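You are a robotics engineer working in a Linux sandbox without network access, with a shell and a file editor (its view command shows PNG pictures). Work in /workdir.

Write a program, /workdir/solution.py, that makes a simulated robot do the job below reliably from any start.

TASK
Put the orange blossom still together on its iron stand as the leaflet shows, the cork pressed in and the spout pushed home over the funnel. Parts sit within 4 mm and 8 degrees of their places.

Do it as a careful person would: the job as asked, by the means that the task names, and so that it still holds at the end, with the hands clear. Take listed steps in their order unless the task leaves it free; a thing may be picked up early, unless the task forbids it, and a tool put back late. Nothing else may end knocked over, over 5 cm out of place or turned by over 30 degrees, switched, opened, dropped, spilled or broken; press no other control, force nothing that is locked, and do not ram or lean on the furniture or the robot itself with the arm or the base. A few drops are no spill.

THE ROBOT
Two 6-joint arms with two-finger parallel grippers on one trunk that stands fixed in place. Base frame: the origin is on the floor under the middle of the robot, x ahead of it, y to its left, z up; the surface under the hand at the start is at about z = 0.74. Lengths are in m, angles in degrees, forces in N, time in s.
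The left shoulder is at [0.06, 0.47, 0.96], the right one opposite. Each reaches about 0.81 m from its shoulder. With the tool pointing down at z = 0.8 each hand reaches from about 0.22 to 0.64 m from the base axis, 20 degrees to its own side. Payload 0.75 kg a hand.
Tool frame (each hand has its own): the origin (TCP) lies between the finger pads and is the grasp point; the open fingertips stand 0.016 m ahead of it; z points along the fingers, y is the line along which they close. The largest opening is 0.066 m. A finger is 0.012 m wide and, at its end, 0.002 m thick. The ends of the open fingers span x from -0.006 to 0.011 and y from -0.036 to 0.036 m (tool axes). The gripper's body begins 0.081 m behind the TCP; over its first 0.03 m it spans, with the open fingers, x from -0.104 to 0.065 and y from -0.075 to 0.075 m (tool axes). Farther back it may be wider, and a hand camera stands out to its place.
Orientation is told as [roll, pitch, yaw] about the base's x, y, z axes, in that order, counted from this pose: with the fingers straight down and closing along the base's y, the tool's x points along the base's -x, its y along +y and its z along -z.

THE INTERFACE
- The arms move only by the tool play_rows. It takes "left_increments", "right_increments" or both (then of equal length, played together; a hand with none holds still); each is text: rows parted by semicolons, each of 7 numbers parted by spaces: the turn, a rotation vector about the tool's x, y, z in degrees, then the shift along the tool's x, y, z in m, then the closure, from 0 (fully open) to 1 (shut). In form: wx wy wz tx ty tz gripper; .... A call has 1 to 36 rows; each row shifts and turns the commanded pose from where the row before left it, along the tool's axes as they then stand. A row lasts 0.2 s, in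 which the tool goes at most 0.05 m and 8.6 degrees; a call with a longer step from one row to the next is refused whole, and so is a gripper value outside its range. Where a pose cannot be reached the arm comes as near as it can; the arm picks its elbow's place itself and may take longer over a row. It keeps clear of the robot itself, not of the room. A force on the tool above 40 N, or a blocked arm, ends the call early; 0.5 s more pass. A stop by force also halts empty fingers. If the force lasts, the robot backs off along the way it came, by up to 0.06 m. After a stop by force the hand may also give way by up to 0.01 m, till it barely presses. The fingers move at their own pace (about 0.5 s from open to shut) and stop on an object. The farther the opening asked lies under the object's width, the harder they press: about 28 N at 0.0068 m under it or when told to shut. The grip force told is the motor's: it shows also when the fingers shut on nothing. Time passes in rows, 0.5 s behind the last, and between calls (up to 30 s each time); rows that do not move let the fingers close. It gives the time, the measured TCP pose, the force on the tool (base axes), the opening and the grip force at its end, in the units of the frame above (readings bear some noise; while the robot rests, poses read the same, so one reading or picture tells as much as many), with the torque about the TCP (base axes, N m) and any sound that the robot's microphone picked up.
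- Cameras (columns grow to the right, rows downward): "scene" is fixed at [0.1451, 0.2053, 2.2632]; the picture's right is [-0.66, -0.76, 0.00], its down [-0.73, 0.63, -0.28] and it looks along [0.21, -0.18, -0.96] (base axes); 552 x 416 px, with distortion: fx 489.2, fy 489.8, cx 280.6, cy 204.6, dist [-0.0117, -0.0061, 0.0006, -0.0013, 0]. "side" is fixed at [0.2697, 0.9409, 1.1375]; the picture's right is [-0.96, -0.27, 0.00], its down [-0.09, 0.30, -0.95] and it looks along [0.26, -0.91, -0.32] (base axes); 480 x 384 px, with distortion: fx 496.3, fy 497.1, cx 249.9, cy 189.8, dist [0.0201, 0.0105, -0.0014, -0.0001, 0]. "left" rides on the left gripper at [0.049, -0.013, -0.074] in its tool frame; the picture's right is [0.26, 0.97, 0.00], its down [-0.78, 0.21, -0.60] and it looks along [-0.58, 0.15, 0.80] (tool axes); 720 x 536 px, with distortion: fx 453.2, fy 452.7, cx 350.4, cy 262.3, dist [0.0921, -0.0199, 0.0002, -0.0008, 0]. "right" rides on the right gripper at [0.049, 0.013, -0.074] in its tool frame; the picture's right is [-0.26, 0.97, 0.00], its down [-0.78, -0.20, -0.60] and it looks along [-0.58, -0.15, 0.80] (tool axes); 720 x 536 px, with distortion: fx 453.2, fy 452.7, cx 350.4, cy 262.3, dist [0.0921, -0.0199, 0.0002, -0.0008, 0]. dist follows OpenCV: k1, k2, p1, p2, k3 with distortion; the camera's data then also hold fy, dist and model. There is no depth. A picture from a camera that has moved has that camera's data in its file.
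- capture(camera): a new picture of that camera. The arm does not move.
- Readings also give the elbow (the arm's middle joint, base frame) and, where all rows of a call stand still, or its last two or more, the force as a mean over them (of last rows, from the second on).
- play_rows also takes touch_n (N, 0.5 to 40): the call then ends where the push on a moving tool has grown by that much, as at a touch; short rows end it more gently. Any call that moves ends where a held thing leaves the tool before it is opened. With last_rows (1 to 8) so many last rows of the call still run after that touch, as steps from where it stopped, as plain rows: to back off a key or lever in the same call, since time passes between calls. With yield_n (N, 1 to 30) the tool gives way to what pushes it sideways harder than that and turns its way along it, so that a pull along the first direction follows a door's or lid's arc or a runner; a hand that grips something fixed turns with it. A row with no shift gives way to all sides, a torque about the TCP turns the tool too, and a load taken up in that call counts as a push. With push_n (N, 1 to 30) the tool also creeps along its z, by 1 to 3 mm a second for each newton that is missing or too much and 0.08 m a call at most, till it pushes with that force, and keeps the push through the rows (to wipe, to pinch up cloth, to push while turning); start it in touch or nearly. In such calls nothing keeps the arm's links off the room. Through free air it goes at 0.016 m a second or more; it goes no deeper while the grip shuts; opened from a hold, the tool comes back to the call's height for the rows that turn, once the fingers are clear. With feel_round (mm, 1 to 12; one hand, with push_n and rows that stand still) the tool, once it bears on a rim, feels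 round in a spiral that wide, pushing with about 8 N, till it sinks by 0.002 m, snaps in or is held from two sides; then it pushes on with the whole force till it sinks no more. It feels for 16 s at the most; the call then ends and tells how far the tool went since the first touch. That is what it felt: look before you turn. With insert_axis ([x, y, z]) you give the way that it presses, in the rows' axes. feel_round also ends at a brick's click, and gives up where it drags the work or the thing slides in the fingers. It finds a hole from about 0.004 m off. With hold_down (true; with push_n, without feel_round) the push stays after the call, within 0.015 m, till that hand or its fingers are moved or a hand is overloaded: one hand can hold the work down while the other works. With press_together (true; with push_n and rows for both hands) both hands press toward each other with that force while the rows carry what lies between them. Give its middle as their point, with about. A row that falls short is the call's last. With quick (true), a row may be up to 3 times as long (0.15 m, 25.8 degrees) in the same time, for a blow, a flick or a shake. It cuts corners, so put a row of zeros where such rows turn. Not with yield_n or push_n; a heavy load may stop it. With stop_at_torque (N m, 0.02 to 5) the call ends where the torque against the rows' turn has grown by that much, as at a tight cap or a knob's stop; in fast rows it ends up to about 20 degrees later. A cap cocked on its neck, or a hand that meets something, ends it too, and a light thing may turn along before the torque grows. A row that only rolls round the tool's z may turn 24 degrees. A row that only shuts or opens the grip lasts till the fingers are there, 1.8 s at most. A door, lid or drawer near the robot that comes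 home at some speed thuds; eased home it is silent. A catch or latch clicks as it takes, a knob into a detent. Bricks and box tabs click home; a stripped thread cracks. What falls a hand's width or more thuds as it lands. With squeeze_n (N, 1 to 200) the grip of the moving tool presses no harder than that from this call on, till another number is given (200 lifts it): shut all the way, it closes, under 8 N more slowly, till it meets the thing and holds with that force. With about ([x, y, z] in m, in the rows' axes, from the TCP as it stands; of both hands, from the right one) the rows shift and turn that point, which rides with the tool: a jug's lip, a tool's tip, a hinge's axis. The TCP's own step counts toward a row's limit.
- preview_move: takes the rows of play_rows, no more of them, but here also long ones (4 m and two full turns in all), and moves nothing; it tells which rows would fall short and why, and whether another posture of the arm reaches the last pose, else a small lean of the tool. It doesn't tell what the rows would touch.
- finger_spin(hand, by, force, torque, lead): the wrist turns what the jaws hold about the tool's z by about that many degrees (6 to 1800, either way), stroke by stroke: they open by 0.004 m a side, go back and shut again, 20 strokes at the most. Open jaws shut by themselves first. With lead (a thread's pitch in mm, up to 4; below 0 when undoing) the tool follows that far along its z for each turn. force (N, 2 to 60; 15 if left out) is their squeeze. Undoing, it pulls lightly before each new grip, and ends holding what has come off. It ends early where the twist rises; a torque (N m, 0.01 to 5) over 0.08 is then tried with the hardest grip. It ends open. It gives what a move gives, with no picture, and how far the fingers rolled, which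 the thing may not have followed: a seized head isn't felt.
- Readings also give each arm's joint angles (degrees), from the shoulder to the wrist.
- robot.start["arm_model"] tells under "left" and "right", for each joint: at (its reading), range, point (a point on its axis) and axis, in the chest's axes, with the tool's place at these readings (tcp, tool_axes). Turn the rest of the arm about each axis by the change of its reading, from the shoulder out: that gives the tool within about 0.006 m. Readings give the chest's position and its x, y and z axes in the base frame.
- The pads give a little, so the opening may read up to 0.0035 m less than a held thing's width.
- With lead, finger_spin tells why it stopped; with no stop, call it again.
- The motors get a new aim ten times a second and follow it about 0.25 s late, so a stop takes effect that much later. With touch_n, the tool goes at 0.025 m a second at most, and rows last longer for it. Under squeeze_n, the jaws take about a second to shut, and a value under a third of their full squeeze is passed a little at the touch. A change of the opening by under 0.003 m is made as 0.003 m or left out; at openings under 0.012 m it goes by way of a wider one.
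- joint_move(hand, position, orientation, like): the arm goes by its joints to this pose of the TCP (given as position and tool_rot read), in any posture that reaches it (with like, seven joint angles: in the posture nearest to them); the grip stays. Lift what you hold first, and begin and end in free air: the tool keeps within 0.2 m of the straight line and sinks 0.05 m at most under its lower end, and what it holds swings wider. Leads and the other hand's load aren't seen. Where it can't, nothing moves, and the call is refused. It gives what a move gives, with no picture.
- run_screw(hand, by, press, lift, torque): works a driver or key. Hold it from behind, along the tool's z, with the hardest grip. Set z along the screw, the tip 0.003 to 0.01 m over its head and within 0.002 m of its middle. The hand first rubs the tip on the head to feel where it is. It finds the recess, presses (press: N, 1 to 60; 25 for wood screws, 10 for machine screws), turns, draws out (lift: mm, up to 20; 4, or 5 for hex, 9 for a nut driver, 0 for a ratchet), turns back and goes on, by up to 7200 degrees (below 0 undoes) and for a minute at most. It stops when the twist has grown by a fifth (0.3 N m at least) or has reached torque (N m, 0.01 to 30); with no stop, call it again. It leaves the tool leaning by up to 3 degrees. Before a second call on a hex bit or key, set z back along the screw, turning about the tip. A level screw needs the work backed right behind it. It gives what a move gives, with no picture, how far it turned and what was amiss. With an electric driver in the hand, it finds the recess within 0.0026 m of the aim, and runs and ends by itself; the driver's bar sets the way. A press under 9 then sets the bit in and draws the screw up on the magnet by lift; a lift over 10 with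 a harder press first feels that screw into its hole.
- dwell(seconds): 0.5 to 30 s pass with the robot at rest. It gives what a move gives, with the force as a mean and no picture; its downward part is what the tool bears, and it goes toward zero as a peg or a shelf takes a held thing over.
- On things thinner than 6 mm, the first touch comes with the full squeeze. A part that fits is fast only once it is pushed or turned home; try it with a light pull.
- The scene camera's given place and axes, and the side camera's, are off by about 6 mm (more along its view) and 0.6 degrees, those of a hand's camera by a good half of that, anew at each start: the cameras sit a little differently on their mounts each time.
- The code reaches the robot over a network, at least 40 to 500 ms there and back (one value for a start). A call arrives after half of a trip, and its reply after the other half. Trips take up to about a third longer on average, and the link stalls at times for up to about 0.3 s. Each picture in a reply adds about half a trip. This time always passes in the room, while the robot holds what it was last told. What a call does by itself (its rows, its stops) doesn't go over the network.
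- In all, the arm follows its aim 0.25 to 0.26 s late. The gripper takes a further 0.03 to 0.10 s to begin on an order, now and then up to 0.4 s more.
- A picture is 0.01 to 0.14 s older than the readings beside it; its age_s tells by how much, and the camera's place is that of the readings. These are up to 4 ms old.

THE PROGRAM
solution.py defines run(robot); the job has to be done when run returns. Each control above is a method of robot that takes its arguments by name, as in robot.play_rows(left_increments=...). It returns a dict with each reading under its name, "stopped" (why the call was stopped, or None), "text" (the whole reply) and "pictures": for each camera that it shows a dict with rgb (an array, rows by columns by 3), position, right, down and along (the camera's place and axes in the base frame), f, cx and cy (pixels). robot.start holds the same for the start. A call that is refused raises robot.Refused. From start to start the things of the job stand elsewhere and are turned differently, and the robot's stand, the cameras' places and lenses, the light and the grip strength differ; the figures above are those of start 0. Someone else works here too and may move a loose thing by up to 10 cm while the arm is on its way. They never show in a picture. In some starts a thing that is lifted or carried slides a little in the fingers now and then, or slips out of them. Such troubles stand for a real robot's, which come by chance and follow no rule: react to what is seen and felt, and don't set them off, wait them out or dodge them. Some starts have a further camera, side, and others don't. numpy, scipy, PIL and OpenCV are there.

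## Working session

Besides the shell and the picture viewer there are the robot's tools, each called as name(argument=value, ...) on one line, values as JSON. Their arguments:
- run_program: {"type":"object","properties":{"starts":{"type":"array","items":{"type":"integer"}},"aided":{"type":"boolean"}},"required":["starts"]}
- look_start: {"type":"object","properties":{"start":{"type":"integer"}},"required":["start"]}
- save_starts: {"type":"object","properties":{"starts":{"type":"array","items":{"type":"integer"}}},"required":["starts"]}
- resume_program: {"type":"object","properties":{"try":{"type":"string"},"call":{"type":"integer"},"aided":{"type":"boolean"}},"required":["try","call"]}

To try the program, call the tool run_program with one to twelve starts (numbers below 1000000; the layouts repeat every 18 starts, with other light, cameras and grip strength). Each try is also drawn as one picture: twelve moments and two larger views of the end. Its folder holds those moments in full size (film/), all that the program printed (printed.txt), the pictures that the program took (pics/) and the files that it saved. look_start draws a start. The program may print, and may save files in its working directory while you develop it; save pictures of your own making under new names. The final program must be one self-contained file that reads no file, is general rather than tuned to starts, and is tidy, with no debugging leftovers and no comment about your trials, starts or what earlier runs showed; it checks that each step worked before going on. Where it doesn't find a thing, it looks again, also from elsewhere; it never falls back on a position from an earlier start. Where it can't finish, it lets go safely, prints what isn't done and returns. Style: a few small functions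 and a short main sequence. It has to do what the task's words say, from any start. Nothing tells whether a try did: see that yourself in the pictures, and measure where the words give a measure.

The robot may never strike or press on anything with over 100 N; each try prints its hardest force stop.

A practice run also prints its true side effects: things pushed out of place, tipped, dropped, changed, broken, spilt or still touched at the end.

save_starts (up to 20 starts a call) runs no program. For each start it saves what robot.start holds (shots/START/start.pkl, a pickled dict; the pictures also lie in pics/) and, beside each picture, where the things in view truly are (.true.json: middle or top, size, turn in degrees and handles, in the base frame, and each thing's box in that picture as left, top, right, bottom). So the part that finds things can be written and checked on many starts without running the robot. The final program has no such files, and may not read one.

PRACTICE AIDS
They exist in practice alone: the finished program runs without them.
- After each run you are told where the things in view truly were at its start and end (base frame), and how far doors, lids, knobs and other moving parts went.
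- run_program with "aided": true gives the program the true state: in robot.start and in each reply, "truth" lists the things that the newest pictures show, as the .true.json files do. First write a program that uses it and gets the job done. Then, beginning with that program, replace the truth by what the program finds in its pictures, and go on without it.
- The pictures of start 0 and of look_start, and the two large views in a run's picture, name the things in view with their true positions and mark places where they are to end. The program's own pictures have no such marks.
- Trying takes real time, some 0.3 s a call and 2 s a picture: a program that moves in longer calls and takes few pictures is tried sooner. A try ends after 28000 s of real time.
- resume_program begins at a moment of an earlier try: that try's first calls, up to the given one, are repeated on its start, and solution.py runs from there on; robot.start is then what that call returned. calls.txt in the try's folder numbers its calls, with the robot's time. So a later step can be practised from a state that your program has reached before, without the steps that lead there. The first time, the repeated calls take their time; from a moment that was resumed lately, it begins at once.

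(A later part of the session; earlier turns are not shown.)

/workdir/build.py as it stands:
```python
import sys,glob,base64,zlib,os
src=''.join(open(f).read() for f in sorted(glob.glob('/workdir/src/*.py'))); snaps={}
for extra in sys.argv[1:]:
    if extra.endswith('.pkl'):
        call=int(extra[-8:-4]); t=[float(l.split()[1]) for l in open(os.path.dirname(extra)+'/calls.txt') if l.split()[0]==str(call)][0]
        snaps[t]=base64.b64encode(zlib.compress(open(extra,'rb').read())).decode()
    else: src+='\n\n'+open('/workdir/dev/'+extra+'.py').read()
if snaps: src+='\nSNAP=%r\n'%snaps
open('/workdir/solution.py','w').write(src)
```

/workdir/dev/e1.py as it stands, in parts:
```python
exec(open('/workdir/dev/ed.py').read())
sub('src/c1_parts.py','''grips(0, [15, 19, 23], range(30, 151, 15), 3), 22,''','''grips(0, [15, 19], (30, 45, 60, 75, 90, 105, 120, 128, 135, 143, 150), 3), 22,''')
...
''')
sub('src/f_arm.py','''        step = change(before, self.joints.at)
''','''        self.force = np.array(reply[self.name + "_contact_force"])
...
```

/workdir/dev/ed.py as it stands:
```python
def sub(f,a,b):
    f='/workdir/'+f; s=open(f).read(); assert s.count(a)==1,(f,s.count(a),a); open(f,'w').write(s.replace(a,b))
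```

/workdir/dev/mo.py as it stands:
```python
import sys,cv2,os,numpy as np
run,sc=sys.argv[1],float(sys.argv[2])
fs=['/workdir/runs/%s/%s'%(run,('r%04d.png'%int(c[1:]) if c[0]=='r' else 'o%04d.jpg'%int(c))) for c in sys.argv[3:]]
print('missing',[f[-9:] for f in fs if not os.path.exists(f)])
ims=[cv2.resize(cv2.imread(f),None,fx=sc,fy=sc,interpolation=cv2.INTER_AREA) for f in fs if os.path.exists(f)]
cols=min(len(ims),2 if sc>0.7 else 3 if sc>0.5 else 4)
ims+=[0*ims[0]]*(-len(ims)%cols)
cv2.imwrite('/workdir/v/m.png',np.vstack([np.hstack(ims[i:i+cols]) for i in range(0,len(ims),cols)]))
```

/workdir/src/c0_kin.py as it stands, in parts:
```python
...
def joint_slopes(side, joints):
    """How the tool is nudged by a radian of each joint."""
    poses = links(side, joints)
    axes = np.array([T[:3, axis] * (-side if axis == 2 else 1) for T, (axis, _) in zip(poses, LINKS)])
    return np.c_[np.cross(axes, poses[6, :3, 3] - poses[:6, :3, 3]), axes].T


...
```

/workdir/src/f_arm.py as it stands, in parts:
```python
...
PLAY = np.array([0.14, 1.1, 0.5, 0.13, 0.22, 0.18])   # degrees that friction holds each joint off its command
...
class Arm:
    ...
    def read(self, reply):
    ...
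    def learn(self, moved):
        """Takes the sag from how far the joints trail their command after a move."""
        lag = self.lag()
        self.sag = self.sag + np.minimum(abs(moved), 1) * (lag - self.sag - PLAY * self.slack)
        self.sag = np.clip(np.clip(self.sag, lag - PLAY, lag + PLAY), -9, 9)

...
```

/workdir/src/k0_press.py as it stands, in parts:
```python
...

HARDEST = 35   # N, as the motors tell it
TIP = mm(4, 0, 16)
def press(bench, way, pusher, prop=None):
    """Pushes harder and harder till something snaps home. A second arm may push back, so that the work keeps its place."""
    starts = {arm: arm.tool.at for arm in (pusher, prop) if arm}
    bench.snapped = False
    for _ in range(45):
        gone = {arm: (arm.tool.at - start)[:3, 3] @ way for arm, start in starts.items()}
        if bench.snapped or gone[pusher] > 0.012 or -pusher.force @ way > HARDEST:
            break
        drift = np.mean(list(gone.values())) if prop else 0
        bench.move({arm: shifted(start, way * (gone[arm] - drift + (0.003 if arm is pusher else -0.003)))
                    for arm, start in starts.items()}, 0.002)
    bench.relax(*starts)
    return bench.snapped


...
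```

```bash
cd /workdir; cat dev/base.py; cat > dev/t44.py <<'E'
exec(open('/workdir/dev/base.py').read())
import pickle
np.set_printoptions(precision=2,suppress=True,linewidth=200,sign=' ')
T=pickle.load(open('runs/019_start13/tape.pkl','rb'))
rep={t[1]:t[4] for t in T if t[0]=='reply'}
for name,side in(('left',1),('right',-1)):
    L=[];Q=[]
    for t in T:
        if t[0]=='play' and t[2]==name:
            d=rep[t[1]]; lag=t[3]-t[4]; J=joint_slopes(side,t[4]); tau=-J.T@np.r_[d[name+'_contact_force'],d[name+'_torque']]
            print(name[0],t[1],'lag',lag,'tau',tau,'q',t[4]); L.append(lag);Q.append(tau)
    L=np.array(L);Q=np.array(Q)
    print([np.polyfit(L[:,i],Q[:,i],1) for i in range(6)])
E
python3 dev/t44.py
```

```text
import glob,pickle,json,time,os,sys
exec(''.join(open(f).read() for f in sorted(glob.glob('/workdir/src/*.py'))))
exec(open('/workdir/dev/draw.py').read())
l 676 lag [ 1.14  0.67 -0.01 -0.52 -0.26 -0.08] tau [ 3.35  2.58 -0.32 -1.03 -1.86 -0.13] q [  55.33   37.8   104.15 -131.3    63.24 -117.39]
l 677 lag [ 1.62  0.68 -0.07 -0.74 -0.2  -0.14] tau [ 4.6   2.81 -0.45 -1.43 -1.93 -0.12] q [  55.2    37.98  104.02 -131.55   63.39 -117.04]
l 678 lag [ 2.11  0.57 -0.01 -0.93 -0.31 -0.49] tau [ 4.69  1.99 -0.76 -1.54 -1.84 -0.19] q [  55.2    38.1   103.89 -131.4    63.57 -117.02]
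l 679 lag [ 2.56 -0.34  0.33 -1.27 -0.62 -0.44] tau [ 6.13  1.99  0.18 -1.38 -1.6  -0.1 ] q [  55.23   38.11  103.83 -131.25   63.6  -117.32]
l 680 lag [ 3.   -1.25  0.71 -1.5  -0.81 -0.23] tau [ 6.8   0.31  0.38 -1.59 -0.81 -0.21] q [  55.25   38.03  103.97 -131.35   63.6  -117.43]
l 681 lag [ 3.4  -1.46  0.51 -1.7  -0.87  0.01] tau [ 8.06  0.18 -0.89 -2.16 -1.52 -0.1 ] q [  55.28   37.91  104.15 -131.4    63.51 -117.37]
l 682 lag [ 3.78 -0.72 -0.29 -2.09 -0.87  0.13] tau [10.13 -0.65 -3.02 -3.18 -1.85  0.01] q [  55.31   37.86  104.15 -131.2    63.46 -117.39]
l 683 lag [ 4.17  0.41 -0.48 -2.46 -0.87 -0.16] tau [10.99  1.81 -2.09 -3.32 -2.81 -0.05] q [  55.3    37.88  104.14 -131.2    63.46 -116.99]
l 684 lag [ 4.56  0.6  -0.49 -2.73 -1.05 -0.39] tau [11.84  2.9  -2.43 -3.72 -3.4  -0.17] q [  55.31   38.07  103.94 -131.3    63.64 -117.24]
l 685 lag [ 4.93  0.14 -0.47 -2.93 -1.18 -0.26] tau [11.25  1.17 -3.6  -3.87 -3.02 -0.15] q [  55.36   38.09  103.87 -131.33   63.58 -117.47]
l 686 lag [ 5.38 -0.17 -0.5  -2.9  -1.08 -0.13] tau [12.48  1.48 -2.33 -3.76 -3.04 -0.19] q [  55.32   38.1   103.81 -131.5    63.34 -117.42]
l 687 lag [ 5.85 -0.31 -0.51 -2.78 -0.82 -0.11] tau [12.86 -0.43 -4.36 -4.22 -2.67 -0.08] q [  55.33   38.11  103.76 -131.48   63.32 -117.46]
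l 688 lag [ 6.35 -0.33 -0.51 -2.72 -0.62 -0.06] tau [13.44 -0.16 -3.9  -4.25 -2.73 -0.12] q [  55.33   38.14  103.69 -131.36   63.34 -117.54]
l 689 lag [ 6.9  -0.27 -0.6  -2.59 -0.63  0.03] tau [12.96 -1.08 -4.56 -4.32 -2.22 -0.05] q [  55.33   38.15  103.69 -131.41   63.43 -117.61]
l 690 lag [ 7.42 -0.19 -0.65 -2.62 -0.69  0.18] tau [14.54 -0.64 -3.98 -4.45 -2.72 -0.04] q [  55.37   38.17  103.63 -131.27   63.47 -117.7 ]
[array([ 1.84,  1.87]), array([ 1.42,  1.14]), array([ 3.42, -1.45]), array([ 1.42, -0.06]), array([ 1.13, -1.45]), array([ 0.22, -0.08])]
r 668 lag [ 0.38  0.95 -0.45  0.22  0.02 -0.52] tau [-0.93  0.85 -0.54  0.49 -0.72  0.02] q [  22.51   34.42  109.75  115.11   73.01 -151.39]
r 670 lag [ 0.3   0.88 -0.45 -0.16 -0.07  0.06] tau [-1.07  0.73 -0.73  0.59 -0.76  0.01] q [  25.99   37.43  104.42  116.28   70.71 -149.87]
r 672 lag [ 0.18  0.99 -0.62 -0.14  0.01  0.13] tau [-0.39  0.79 -0.59  0.44 -0.82  0.01] q [  27.96   38.29  102.13  117.23   69.03 -149.08]
r 674 lag [ 0.2   1.13 -0.6   0.03  0.1   0.01] tau [-0.66  0.67 -0.85  0.59 -0.96  0.03] q [  28.38   38.72  101.09  117.4    68.54 -148.64]
r 675 lag [ 0.17  1.08 -0.49  0.04  0.19  0.04] tau [-0.83  1.67  0.04  0.26 -1.09  0.03] q [  28.75   39.13  100.49  117.74   68.18 -148.61]
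r 676 lag [ 0.47  0.99 -0.42  0.34 -0.19 -0.24] tau [ 0.1   1.31 -1.58  0.81 -1.57 -0.09] q [  28.77   39.47   99.88  117.62   68.15 -148.15]
r 677 lag [ 0.79  0.36 -0.19  0.69 -0.29 -0.97] tau [ 1.02  0.65 -2.71  1.15 -1.54 -0.06] q [  28.8    39.45   99.73  117.6    67.91 -147.89]
r 678 lag [ 1.07 -0.07  0.52  0.9  -0.34 -1.18] tau [ 2.15  0.04 -1.94  0.65 -0.67 -0.12] q [  28.84   39.46   99.7   117.75   67.85 -148.23]
r 679 lag [ 1.28 -0.59  0.58  0.78 -0.35 -1.01] tau [ 3.03  0.27 -1.46  0.48 -0.68 -0.1 ] q [  28.92   39.45   99.88  118.08   67.81 -148.6 ]
r 680 lag [ 1.38 -0.82  0.23  0.31 -0.14 -0.56] tau [ 3.51 -0.27 -1.1   0.09 -0.01  0.04] q [  29.01   39.22  100.24  118.31   67.59 -148.69]
r 681 lag [ 1.57  0.57 -0.63  0.51  0.42 -0.75] tau [ 3.59 -1.09 -4.04  0.95 -0.65 -0.13] q [  28.92   39.23   99.99  117.75   67.53 -148.25]
r 682 lag [ 1.73  0.93 -0.63  0.33  0.18 -0.81] tau [ 3.82  1.72 -3.22  1.06 -1.73 -0.17] q [  28.96   39.57   99.9   118.31   68.05 -148.59]
r 683 lag [ 1.96 -0.54 -0.46  0.18 -0.45 -0.64] tau [ 5.21  0.09 -3.64  0.79 -1.12 -0.11] q [  28.9    39.65   99.72  118.01   68.1  -148.4 ]
r 684 lag [ 2.17 -1.1   0.18  0.49 -0.06 -1.09] tau [ 6.19 -1.54 -3.26  0.23  0.02 -0.26] q [  28.91   39.33   99.78  117.65   67.4  -148.01]
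r 685 lag [ 2.37 -0.26  0.31  0.69  0.63 -1.31] tau [ 6.66 -2.29 -3.65  0.31  0.89 -0.16] q [  28.95   39.27   99.87  117.83   67.4  -148.22]
r 686 lag [ 2.59  0.88 -0.21  0.16  0.21 -0.88] tau [ 6.01  0.9  -3.31  0.62 -0.93 -0.23] q [  28.98   39.64   99.9   118.53   68.14 -148.83]
r 687 lag [ 2.83 -0.4  -0.61 -0.16 -0.34 -0.6 ] tau [ 6.93 -0.5  -4.28  0.59 -0.73 -0.1 ] q [  28.98   39.63   99.72  118.24   67.91 -148.47]
r 688 lag [ 2.99 -1.15 -0.57 -0.2   0.01 -0.8 ] tau [ 8.52 -2.07 -4.69  0.29  0.21 -0.2 ] q [  29.1    39.45   99.61  118.08   67.3  -148.16]
r 689 lag [ 3.19 -0.35 -0.54 -0.04  0.72 -1.19] tau [ 7.52 -2.48 -5.41  0.55  0.35 -0.2 ] q [  29.11   39.41   99.51  117.89   67.21 -148.16]
r 690 lag [ 3.41  0.62 -0.25  0.2   0.82 -1.25] tau [ 7.79 -0.77 -3.85  0.14  0.16 -0.26] q [  29.11   39.62   99.38  117.96   67.49 -148.27]
[array([ 2.98, -1.22]), array([ 1.14, -0.3 ]), array([ 0.46, -2.42]), array([ 0.2,  0.5]), array([ 1.  , -0.67]), array([ 0.17,  0.01])]
```

```bash
cd /workdir; python3 - <<'E'
exec(open('dev/ed.py').read())
sub('src/f_arm.py','lag + PLAY), -9, 9)','lag + PLAY), -5.5, 5.5)')
sub('src/k0_press.py','HARDEST = 35 ','HARDEST = 36 ')
sub('src/k0_press.py','or -pusher.force @ way > HARDEST','or max(abs(arm.force @ way) for arm in starts) > HARDEST')
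E
python3 build.py draw hook x7 runs/018_start13/snap_0666.pkl runs/018_start13/snap_0415.pkl; grep -n "spout" dev/draw.py | cut -c1-400
```

```text
1:TRUE_NAMES={'iron stand':'stand','copper boiler':'boiler','blossom pan':'pan','sieve disc':'sieve','cork ring':'ring','copper cooler':'cooler','copper lid':'lid','blossom water bottle':'bottle','tin funnel':'funnel','spout pipe':'spout','cork stopper':'cork','stopper block':'cork block','funnel block':'funnel block'}
2:CENTRES={'stand':(0,0,8.4),'boiler':(0,0,50),'pan':(0,0,36.5),'sieve':(0,0,15.5),'ring':(0,0,5),'cooler':(5,0,52.5),'lid':(0,0,25),'bottle':(0,0,52),'funnel':(0,0,23),'spout':(43,0,-10),'cork':(0,0,13.5),'cork block':(0,0,9),'funnel block':(0,0,11)}
5:    R=Y@turn(0,90) if name=='spout' else turn(0,180) if name=='cork' else turn(2,180)@turn(1,62) if t['tilt']>30 else Y
```

resume_program(try="018_start13", call=666, aided=true)

```text
start 13: the program ran to its end; ended at 1422 s after 64 calls; force stops 0; side effects: none; picture: runs/020_start13/film.png
truly, at the start (base frame, m): iron stand middle [0.563, 0.093, 0.748], turned 76.0 degrees; copper boiler middle [0.434, 0.581, 0.79], turned -154.0 degrees; blossom pan middle [0.664, 0.519, 0.776], turned -138.0 degrees; sieve disc middle [0.382, 0.354, 0.755], turned -55.0 degrees; cork ring middle [0.591, 0.322, 0.745], turned -1.0 degrees; copper cooler middle [0.629, -0.338, 0.792], turned 118.0 degrees; copper lid middle [0.382, -0.372, 0.765], turned -135.0 degrees; blossom water bottle middle [0.397, -0.18, 0.792], turned -127.0 degrees; tin funnel middle [0.412, -0.043, 0.763], turned 87.0 degrees; spout pipe middle [0.344, 0.095, 0.748], turned -112.0 degrees; cork stopper middle [0.525, -0.081, 0.753], turned 137.0 degrees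; stopper block middle [0.335, -0.1, 0.749], turned -90.0 degrees; funnel block middle [0.345, -0.015, 0.751], turned -90.0 degrees
truly, at the end (base frame, m): iron stand middle [0.498, 0.058, 0.748], turned 79.0 degrees; copper boiler middle [0.487, 0.0, 0.795], turned 93.0 degrees; blossom pan middle [0.487, 0.001, 0.869], turned 10.0 degrees; cork ring middle [0.488, 0.002, 0.907], turned 2.0 degrees; copper cooler middle [0.489, 0.007, 0.947], turned 79.0 degrees; copper lid middle [0.489, 0.003, 1.018], turned -158.0 degrees; blossom water bottle middle [0.515, 0.146, 0.797], turned -126.0 degrees; tin funnel middle [0.515, 0.146, 0.854], turned 99.0 degrees; spout pipe middle [0.512, 0.114, 0.916], turned 78.0 degrees; cork stopper middle [0.471, -0.081, 0.978], turned 69.0 degrees; stopper block middle [0.335, -0.1, 0.749], turned -90.0 degrees; funnel block middle [0.345, -0.015, 0.751], turned -90.0 degrees; leaflet middle [0.8, 0.146, 0.873], turned -95.0 degrees
False
```

```bash
cd /workdir; cut -c1-200 runs/020_start13/log.txt | tail -52 | sed -E 's/\[ +/[/g; s/ +/ /g'; grep -c SOUND runs/020_start13/log.txt
```

```text
701 1382 go r 3 at [477 -69 928] miss [1. -1.2 0.1] 0.3d sag [4.3 0. 0. -0.8 0.2 0.3] F [-0.9 -25.4 -0.8] gap 66.0
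702 1383 go l 3 at [498 90 927] miss [3.5 3.3 -0.3] 0.4d sag [5.5 -0.4 -0.2 -2.6 -0.6 -0.2] F [4.6 24.5 1.5] gap 15.8
702 1383 go r 3 at [477 -68 928] miss [0.9 -1.7 0.3] 0.3d sag [4.5 0. 0. -0.5 0.4 0.2] F [-5. -28.5 2.6] gap 66.0
703 1384 go l 3 at [498 90 927] miss [3.5 3.7 -0.3] 0.5d sag [5.5 -0.4 -0.2 -2.5 -0.6 -0.2] F [7.6 21. -1.1] gap 15.8
703 1384 go r 3 at [477 -68 928] miss [1. -1.5 0.1] 0.2d sag [4.7 0.1 0. -0.3 0.4 0.1] F [-6.9 -31.6 6.4] gap 66.0
704 1386 go l 3 at [498 91 927] miss [3.8 4.4 -0.5] 0.7d sag [5.5 -0.4 -0.2 -2.6 -0.6 -0.1] F [6.7 23.3 -1.6] gap 15.8
704 1386 go r 3 at [478 -67 928] miss [1.3 -1.2 0.3] 0.1d sag [4.9 0.1 0. -0.2 0.4 0. ] F [-5.1 -29. 5.5] gap 66.0
705 1387 go l 3 at [498 91 927] miss [4. 4.8 -0.5] 0.9d sag [5.5 -0.4 -0.2 -3. -0.6 0. ] F [6.7 24.2 -3.7] gap 15.8
705 1387 go r 3 at [478 -67 929] miss [1.3 -0.8 0.6] 0.5d sag [5.1 0.1 0. -0.3 0.1 0. ] F [-3.5 -31. 5.2] gap 66.0
706 1388 go l 4 at [498 90 927] miss [3.6 3.8 -0.1] 0.5d sag [5.5 -0.4 -0.2 -3. -0.6 0.1] F [8.7 19.9 -2.9] gap 15.8
706 1388 go r 4 at [477 -68 928] miss [0.4 -1.4 -0.2] 0.3d sag [5.2 0.1 -0.1 -0.5 0.1 0.1] F [2.4 -25.5 0.9] gap 66.0
707 1390 go l 3 at [498 90 927] miss [3.5 4. -0.1] 0.5d sag [5.5 -0.4 -0.2 -3. -0.4 0.1] F [8.9 21.6 -2.9] gap 15.8
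707 1390 go r 3 at [477 -67 928] miss [0.5 -1.2 -0. ] 0.3d sag [5.3 0.1 -0.4 -0.7 0.1 0.3] F [-6.9 -33. 2.5] gap 66.0
708 1391 go l 3 at [498 90 927] miss [3.4 4.2 -0. ] 0.4d sag [5.5 -0.4 -0.2 -2.9 -0.4 -0.2] F [5.8 23.3 -1.1] gap 15.8
708 1391 go r 3 at [478 -66 929] miss [1.2 0.1 0.9] 0.1d sag [5.3 0.1 -0.2 -0.7 0.1 0.2] F [-8.4 -34.2 7.3] gap 66.0
709 1393 go l 4 at [498 90 927] miss [4.2 4.5 -0.5] 0.6d sag [5.5 -0.4 -0.2 -2.6 -0.5 -0.4] F [3.7 26.8 3.7] gap 15.8
709 1393 go r 4 at [478 -66 929] miss [1.5 -0.6 0.7] 0.2d sag [5.5 0.1 -0.2 -0.7 0.1 0. ] F [0.5 -29.4 5.1] gap 66.0
710 1394 go l 4 at [499 89 927] miss [4.5 4. -0.3] 0.7d sag [5.5 -0.4 -0.2 -2.4 -0.6 -0.3] F [5.5 21.2 -1.1] gap 15.8
710 1394 go r 4 at [478 -66 928] miss [1.2 -1. 0.4] 0.3d sag [5.5 0.1 -0.1 -0.7 -0. -0.1] F [-0.9 -30.3 7.2] gap 66.0
711 1396 go l 4 at [498 89 927] miss [4.2 4.2 -0.3] 0.6d sag [5.5 -0.6 -0.2 -2.2 -0.8 -0.3] F [6. 20.6 -2.6] gap 15.8
711 1396 go r 4 at [478 -66 928] miss [0.8 -1.3 -0.2] 0.2d sag [5.5 0.1 -0.1 -0.9 -0.2 -0. ] F [1.7 -28.4 5.9] gap 66.0
712 1397 go l 3 at [498 89 927] miss [3.8 4. -0.3] 0.6d sag [5.5 -0.6 -0.2 -2.2 -0.7 -0.3] F [9.9 16.7 -3.6] gap 15.8
712 1397 go r 3 at [477 -66 928] miss [0.7 -1.1 -0.1] 0.2d sag [5.5 0.1 -0.1 -0.9 -0.2 -0. ] F [-0.4 -28.4 3.5] gap 66.0
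713 1398 go l 3 at [497 90 927] miss [3.1 5.1 -0.3] 0.6d sag [5.5 -0.6 -0.3 -2.2 -0.7 -0.4] F [9.5 18.5 -2.1] gap 15.8
713 1398 go r 3 at [477 -65 928] miss [0.6 -0.8 0.3] 0.2d sag [5.5 0.1 -0.2 -0.9 -0.2 -0. ] F [-4.9 -32. 5.3] gap 66.0
714 1400 go l 3 at [498 90 927] miss [3.5 5.3 -0.3] 0.7d sag [5.5 -0.5 -0.5 -2.3 -0.7 -0.3] F [4.6 27.1 0. ] gap 15.8
714 1400 go r 3 at [478 -65 928] miss [1.1 -0.3 0.5] 0.1d sag [5.5 0.1 -0.2 -0.8 0. -0. ] F [-6.6 -34. 7.2] gap 66.0
715 1401 go l 4 at [498 89 927] miss [3.8 4.5 -0.5] 0.8d sag [5.5 -0.6 -0.5 -2.6 -0.7 -0.3] F [3. 27.7 3. ] gap 15.8
715 1401 go r 4 at [478 -64 928] miss [1. -0. 0.3] 0.1d sag [5.5 0.1 -0.1 -0.7 0. -0.2] F [-2.8 -30.8 7.3] gap 66.0
716 1403 go l 4 at [498 89 927] miss [3.9 4.7 -0.5] 0.7d sag [5.5 -0.6 -0.5 -2.6 -0.7 -0.4] F [3. 25.4 1.5] gap 15.8
716 1403 go r 4 at [478 -65 928] miss [0.9 -0.6 0. ] 0.1d sag [5.5 0.1 -0.1 -0.7 0. -0.2] F [-0.1 -30.3 5.6] gap 66.0
717 1404 go l 4 at [498 88 927] miss [4.1 4. -0.3] 0.5d sag [5.5 -0.6 -0.5 -2.6 -0.7 -0.3] F [2.4 27.5 1.1] gap 15.8
717 1404 go r 4 at [478 -65 928] miss [0.8 -0.7 -0.1] 0.1d sag [5.5 0.1 -0. -0.7 -0. -0.2] F [0.9 -30.4 4.6] gap 66.0
718 1406 go l 4 at [498 88 927] miss [4.1 4.2 -0.2] 0.7d sag [5.5 -0.6 -0.5 -2.6 -0.7 -0.2] F [3.2 26.9 0.8] gap 15.8
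718 1406 go r 4 at [478 -65 928] miss [0.7 -1.1 -0.3] 0.1d sag [5.5 0.1 -0. -0.7 -0.1 -0.2] F [-1.5 -31.5 4.4] gap 66.0
719 1407 go l 3 at [498 88 927] miss [4.1 4. -0.2] 0.6d sag [5.5 -0.6 -0.5 -2.6 -0.8 -0.1] F [5.4 23. -2.4] gap 15.8
719 1407 go r 3 at [478 -64 928] miss [0.7 -1.1 -0.3] 0.1d sag [5.5 0.1 -0. -0.7 -0.1 -0.2] F [-1.3 -30.1 2.6] gap 66.0
720 1408 go l 3 at [498 88 927] miss [4. 4.4 -0.3] 0.6d sag [5.5 -0.7 -0.4 -2.6 -0.9 -0.1] F [10. 20.3 -3.9] gap 15.8
720 1408 go r 3 at [478 -64 928] miss [0.7 -1.2 -0.3] 0.2d sag [5.5 0.1 -0. -0.5 -0.1 -0.2] F [-1.4 -31.8 4.2] gap 66.0
721 1409 go l 3 at [498 88 927] miss [4. 4.6 -0.3] 0.6d sag [5.5 -0.7 -0.4 -2.6 -1. -0.1] F [8.6 21.1 -2.5] gap 15.8
721 1409 go r 3 at [478 -64 928] miss [0.7 -0.9 -0.2] 0.2d sag [5.5 0.1 -0. -0.6 -0.1 -0.2] F [-2.3 -30.3 2. ] gap 66.0
723 1413 go r 7 at [467 -117 928] miss [-0.8 1.4 0.5] 0.5d sag [-0.2 -0.4 0.2 -0.5 0.1 -0. ] F [4.6 2.3 -3.5] gap 66.0
723 1413 snapped False
724 1413 TRUE spou [511. 114. 917.] y79.0 t2 | cool [489. 7. 947.] y79.0 t0 | pan [487. 1. 869.] y10.0 t0 | boil [487. 0. 795.] y93.0 t0 | stan [498. 58. 748.] y79.0 t0
724 1413 ===== let_go
726 1416 grip l gap 27.7 force 0.1
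727 1419 go l 10 at [449 101 924] miss [0. 2.9 -3.5] 0.8d sag [0.4 -0.6 -0.2 0.3 0.1 0.1] F [2.6 -4.4 -3.6] gap 27.7
728 1419 look l spout 0.87 pan 0.45 coole 0.56 ring 0.52 funne 0.80 bottl 0.82 | err [1.8 0.6 -0.1] tilt 4.3/8.0 yaw 78.3/78.0 rel [0.9 -1. 0.1] off [4.5 -0.4 -1. ]
729 1419 look r coole 0.65 pan 0.50 lid 0.75 cork 0.77 ring 0.65 | err [2.8 1.6 -0.3] tilt 4.4/8.0 yaw 78.0/78.0 rel [1.3 -1.3 -0.3] off [3.9 -0.4 -1. ]
729 1419 SITS spout False 4.0 -1.0 4.3
730 1419 TRUE spou [512. 114. 916.] y78.0 t8 | cool [489. 7. 947.] y79.0 t0 | pan [487. 1. 869.] y10.0 t0 | boil [487. 0. 795.] y93.0 t0 | stan [498. 58. 748.] y79.0 t0
730 1419 ===== end
0
```

View /workdir/runs/020_start13/film.png

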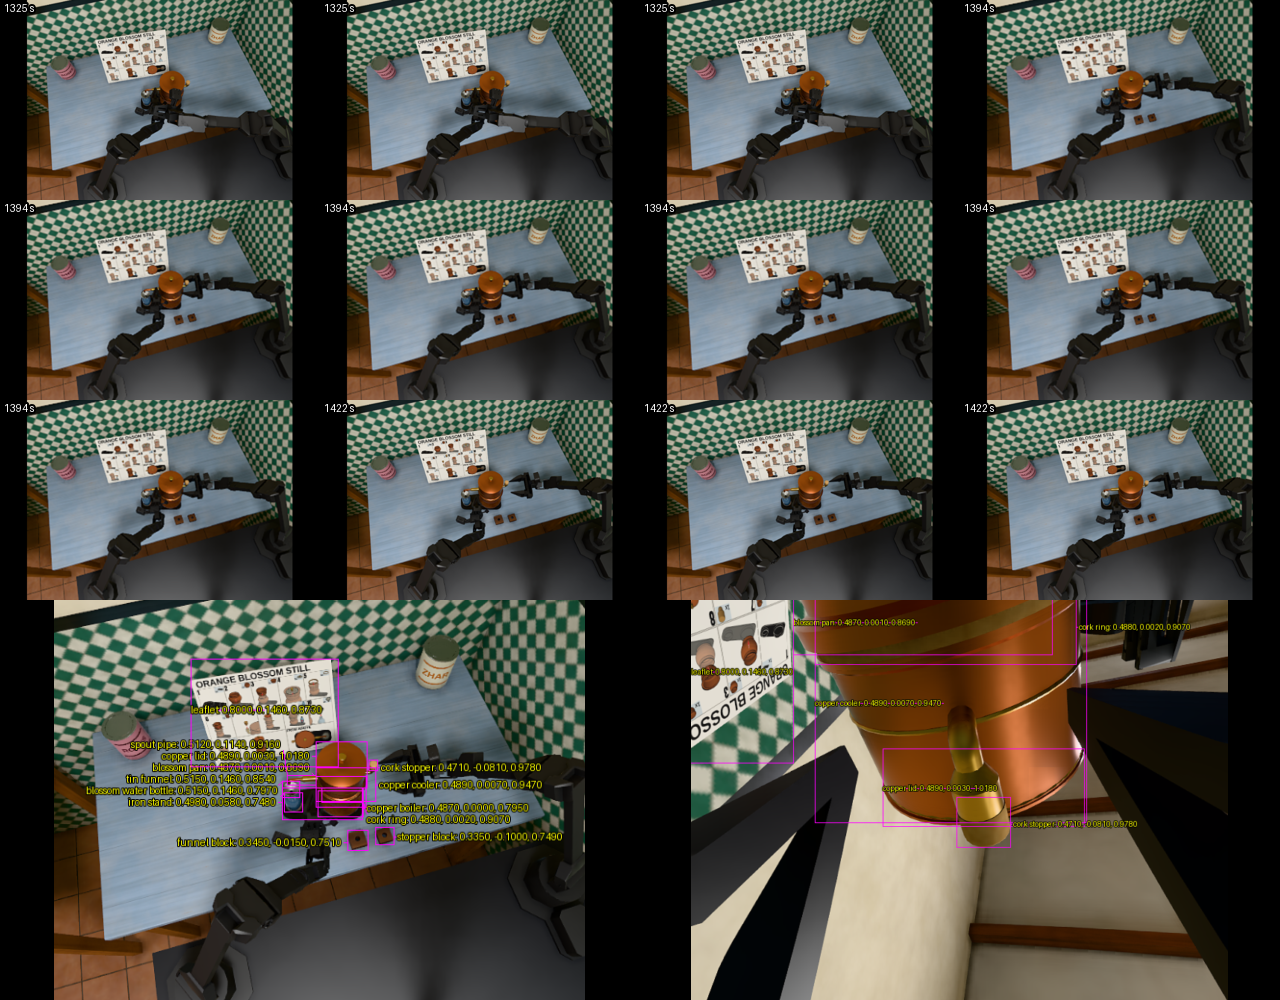

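```bash
cd /workdir; ls v | head -50; python3 dev/mo.py 018_start13 0.85 r665 r666 r684 r685
```

```text
a.png
a.txt
b.png
b.txt
c.png
d.png
e.png
m.png
o.png
o1.png
o1.txt
o2.txt
s18.png
s19.png
s20.png
s21.png
s22.png
s23.png
s24.png
s25.png
s26.png
s27.png
s28.png
s29.png
s30.png
s31.png
s32.png
s33.png
s34.png
s35.png
st18.pkl
st27.pkl
st32.pkl
missing []
```

View /workdir/v/m.png

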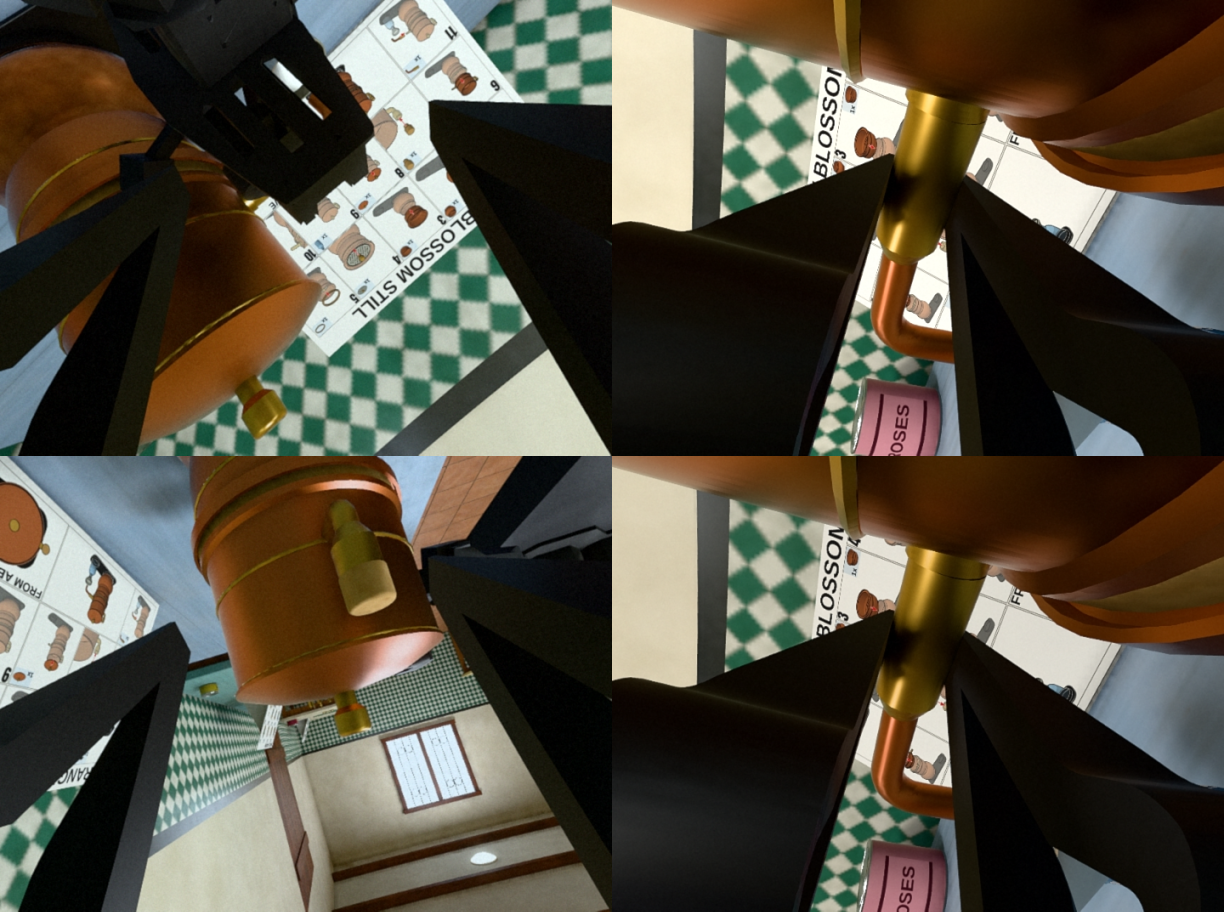

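```bash
cd /workdir; python3 - <<'E'
import cv2,numpy as np
ims=[cv2.resize(cv2.imread('runs/%s.png'%f)[y:y+130,320:480],None,fx=4,fy=4,interpolation=cv2.INTER_CUBIC) for f,y in(('018_start13/r0666',70),('018_start13/r0685',70))]
a=np.hstack(ims); a=(255*(a/255)**0.7).astype('u1')
b=cv2.resize(cv2.imread('runs/020_start13/r0728.png'),None,fx=1,fy=1)
c=np.zeros((536,1280,3),'u1'); c[:,:720]=b
cv2.imwrite('v/m.png',np.vstack([a,c]))
E
ls runs/020_start13/pics | tail -5; ls pics | head; ls d | head -30
```

```text
786_left.png
787_right.json
787_right.png
788_left.json
788_left.png
cams0.pkl
cams1.pkl
db.pkl
err.pkl
mounts.pkl
par.json
s10_00_all.png
s10_01_boiler.png
s10_02_pan.png
s10_03_pan.png
s10_04_ring.png
s10_05_disc.png
s10_06_disc.png
s10_07_pipe.png
s10_08_stand.png
s10_09_lid.png
s10_10_bottle.png
s10_11_cooler.png
s10_12_cooler.png
s10_13_cooler.png
s10_14_stand.png
s10_15_stand.png
s13_00_all.png
s13_01_boiler.png
s13_02_pan.png
s13_03_disc.png
s13_04_pipe.png
s13_05_stand.png
s13_06_grip.png
s13_07_grip.png
```

View /workdir/v/m.png

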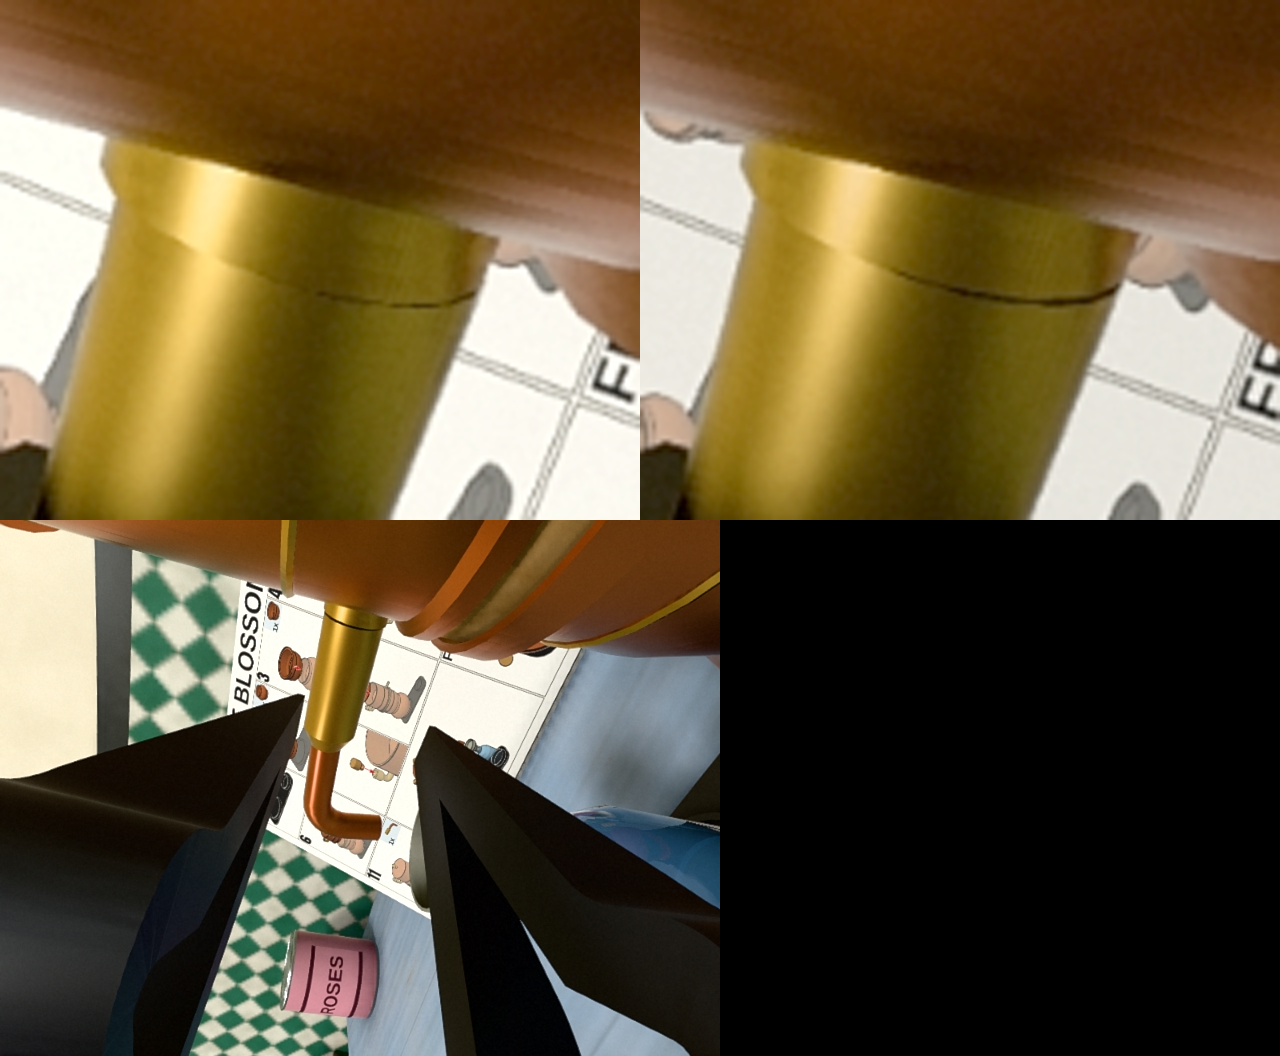

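```bash
cd /workdir; ls d | grep -i -E "leaf|lf" ; ls runs | head -40 | tr '\n' ' '; find . -iname "*leaf*" | head; ls runs/001*/ | head -30
```

```text
002_start1 003_start8 004_start8 005_start8 006_start8 007_start26 007_start8 008_start10 008_start14 008_start5 008_start9 009_start13 009_start6 010_start1 010_start4 011_start1 012_start18 012_start19 012_start20 012_start21 012_start22 012_start23 012_start24 012_start25 012_start26 013_start27 013_start28 013_start29 013_start30 013_start31 013_start32 013_start33 013_start34 013_start35 014_start17 015_start13 015_start17 016_start17 017_start17 018_start11 ls: cannot access 'runs/001*/': No such file or directory
```

```bash
cd /workdir; ls runs/002_start1 runs/003_start8 runs/004_start8 | head -60; ls runs/002_start1/pics runs/003_start8/pics | head -40; cat runs/002_start1/solution.py | tail -30
```

```text
runs/002_start1:
pics

runs/003_start8:
calls.txt
film
film.png
pics
printed.txt
solution.py

runs/004_start8:
calls.txt
film
film.png
pics
printed.txt
solution.py
runs/002_start1/pics:
000_left.json
000_left.png
000_right.json
000_right.png
000_scene.json
000_scene.png
000_side.json
000_side.png

runs/003_start8/pics:
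000_left.json
000_left.png
000_right.json
000_right.png
000_scene.json
000_scene.png
000_side.json
000_side.png
003_left.json
003_left.png
005_left.json
005_left.png
008_left.json
008_left.png
010_left.json
010_left.png
012_left.json
012_left.png
014_left.json
014_left.png
016_left.json
016_left.png
019_left.json
019_left.png
020_scene.json
020_scene.pngcat: runs/002_start1/solution.py: No such file or directory
```

```bash
cd /workdir; python3 - <<'E'
import cv2,glob,numpy as np
r=[]
for f in glob.glob('runs/00[3-9]*/pics/*t.png')+glob.glob('runs/01[01]*/pics/*t.png')+glob.glob('runs/018_start13/r0*.png')+glob.glob('runs/018_start8/r0*.png'):
    a=cv2.imread(f,cv2.IMREAD_REDUCED_COLOR_4).astype(int)
    w=(a.min(2)>175)&(a.max(2)-a.min(2)<22)
    g=a.mean(2); e=(abs(cv2.Laplacian(g,cv2.CV_64F))>25)&(cv2.blur(w.astype('f4'),(7,7))>0.5)
    r.append((e.mean(),w.mean(),f))
r.sort(reverse=True)
for x in r[:8]: print(x)
cv2.imwrite('v/m.png',np.vstack([np.hstack([cv2.imread(x[2]) for x in r[i:i+2]]) for i in(0,2)]))
E
```

```text
(np.float64(0.0857379767827529), np.float64(0.20004145936981757), 'runs/009_start13/pics/028_left.png')
(np.float64(0.07906301824212272), np.float64(0.1474295190713101), 'runs/009_start6/pics/026_left.png')
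(np.float64(0.06397180762852404), np.float64(0.11480099502487562), 'runs/018_start13/r0091.png')
(np.float64(0.062354892205638474), np.float64(0.12777777777777777), 'runs/018_start13/r0019.png')
(np.float64(0.06061359867330016), np.float64(0.14154228855721393), 'runs/018_start13/r0650.png')
(np.float64(0.06011608623548922), np.float64(0.13648424543946933), 'runs/018_start13/r0656.png')
(np.float64(0.05953565505804312), np.float64(0.15203150912106136), 'runs/018_start13/r0665.png')
(np.float64(0.05858208955223881), np.float64(0.18872305140961856), 'runs/018_start13/r0776.png')
```

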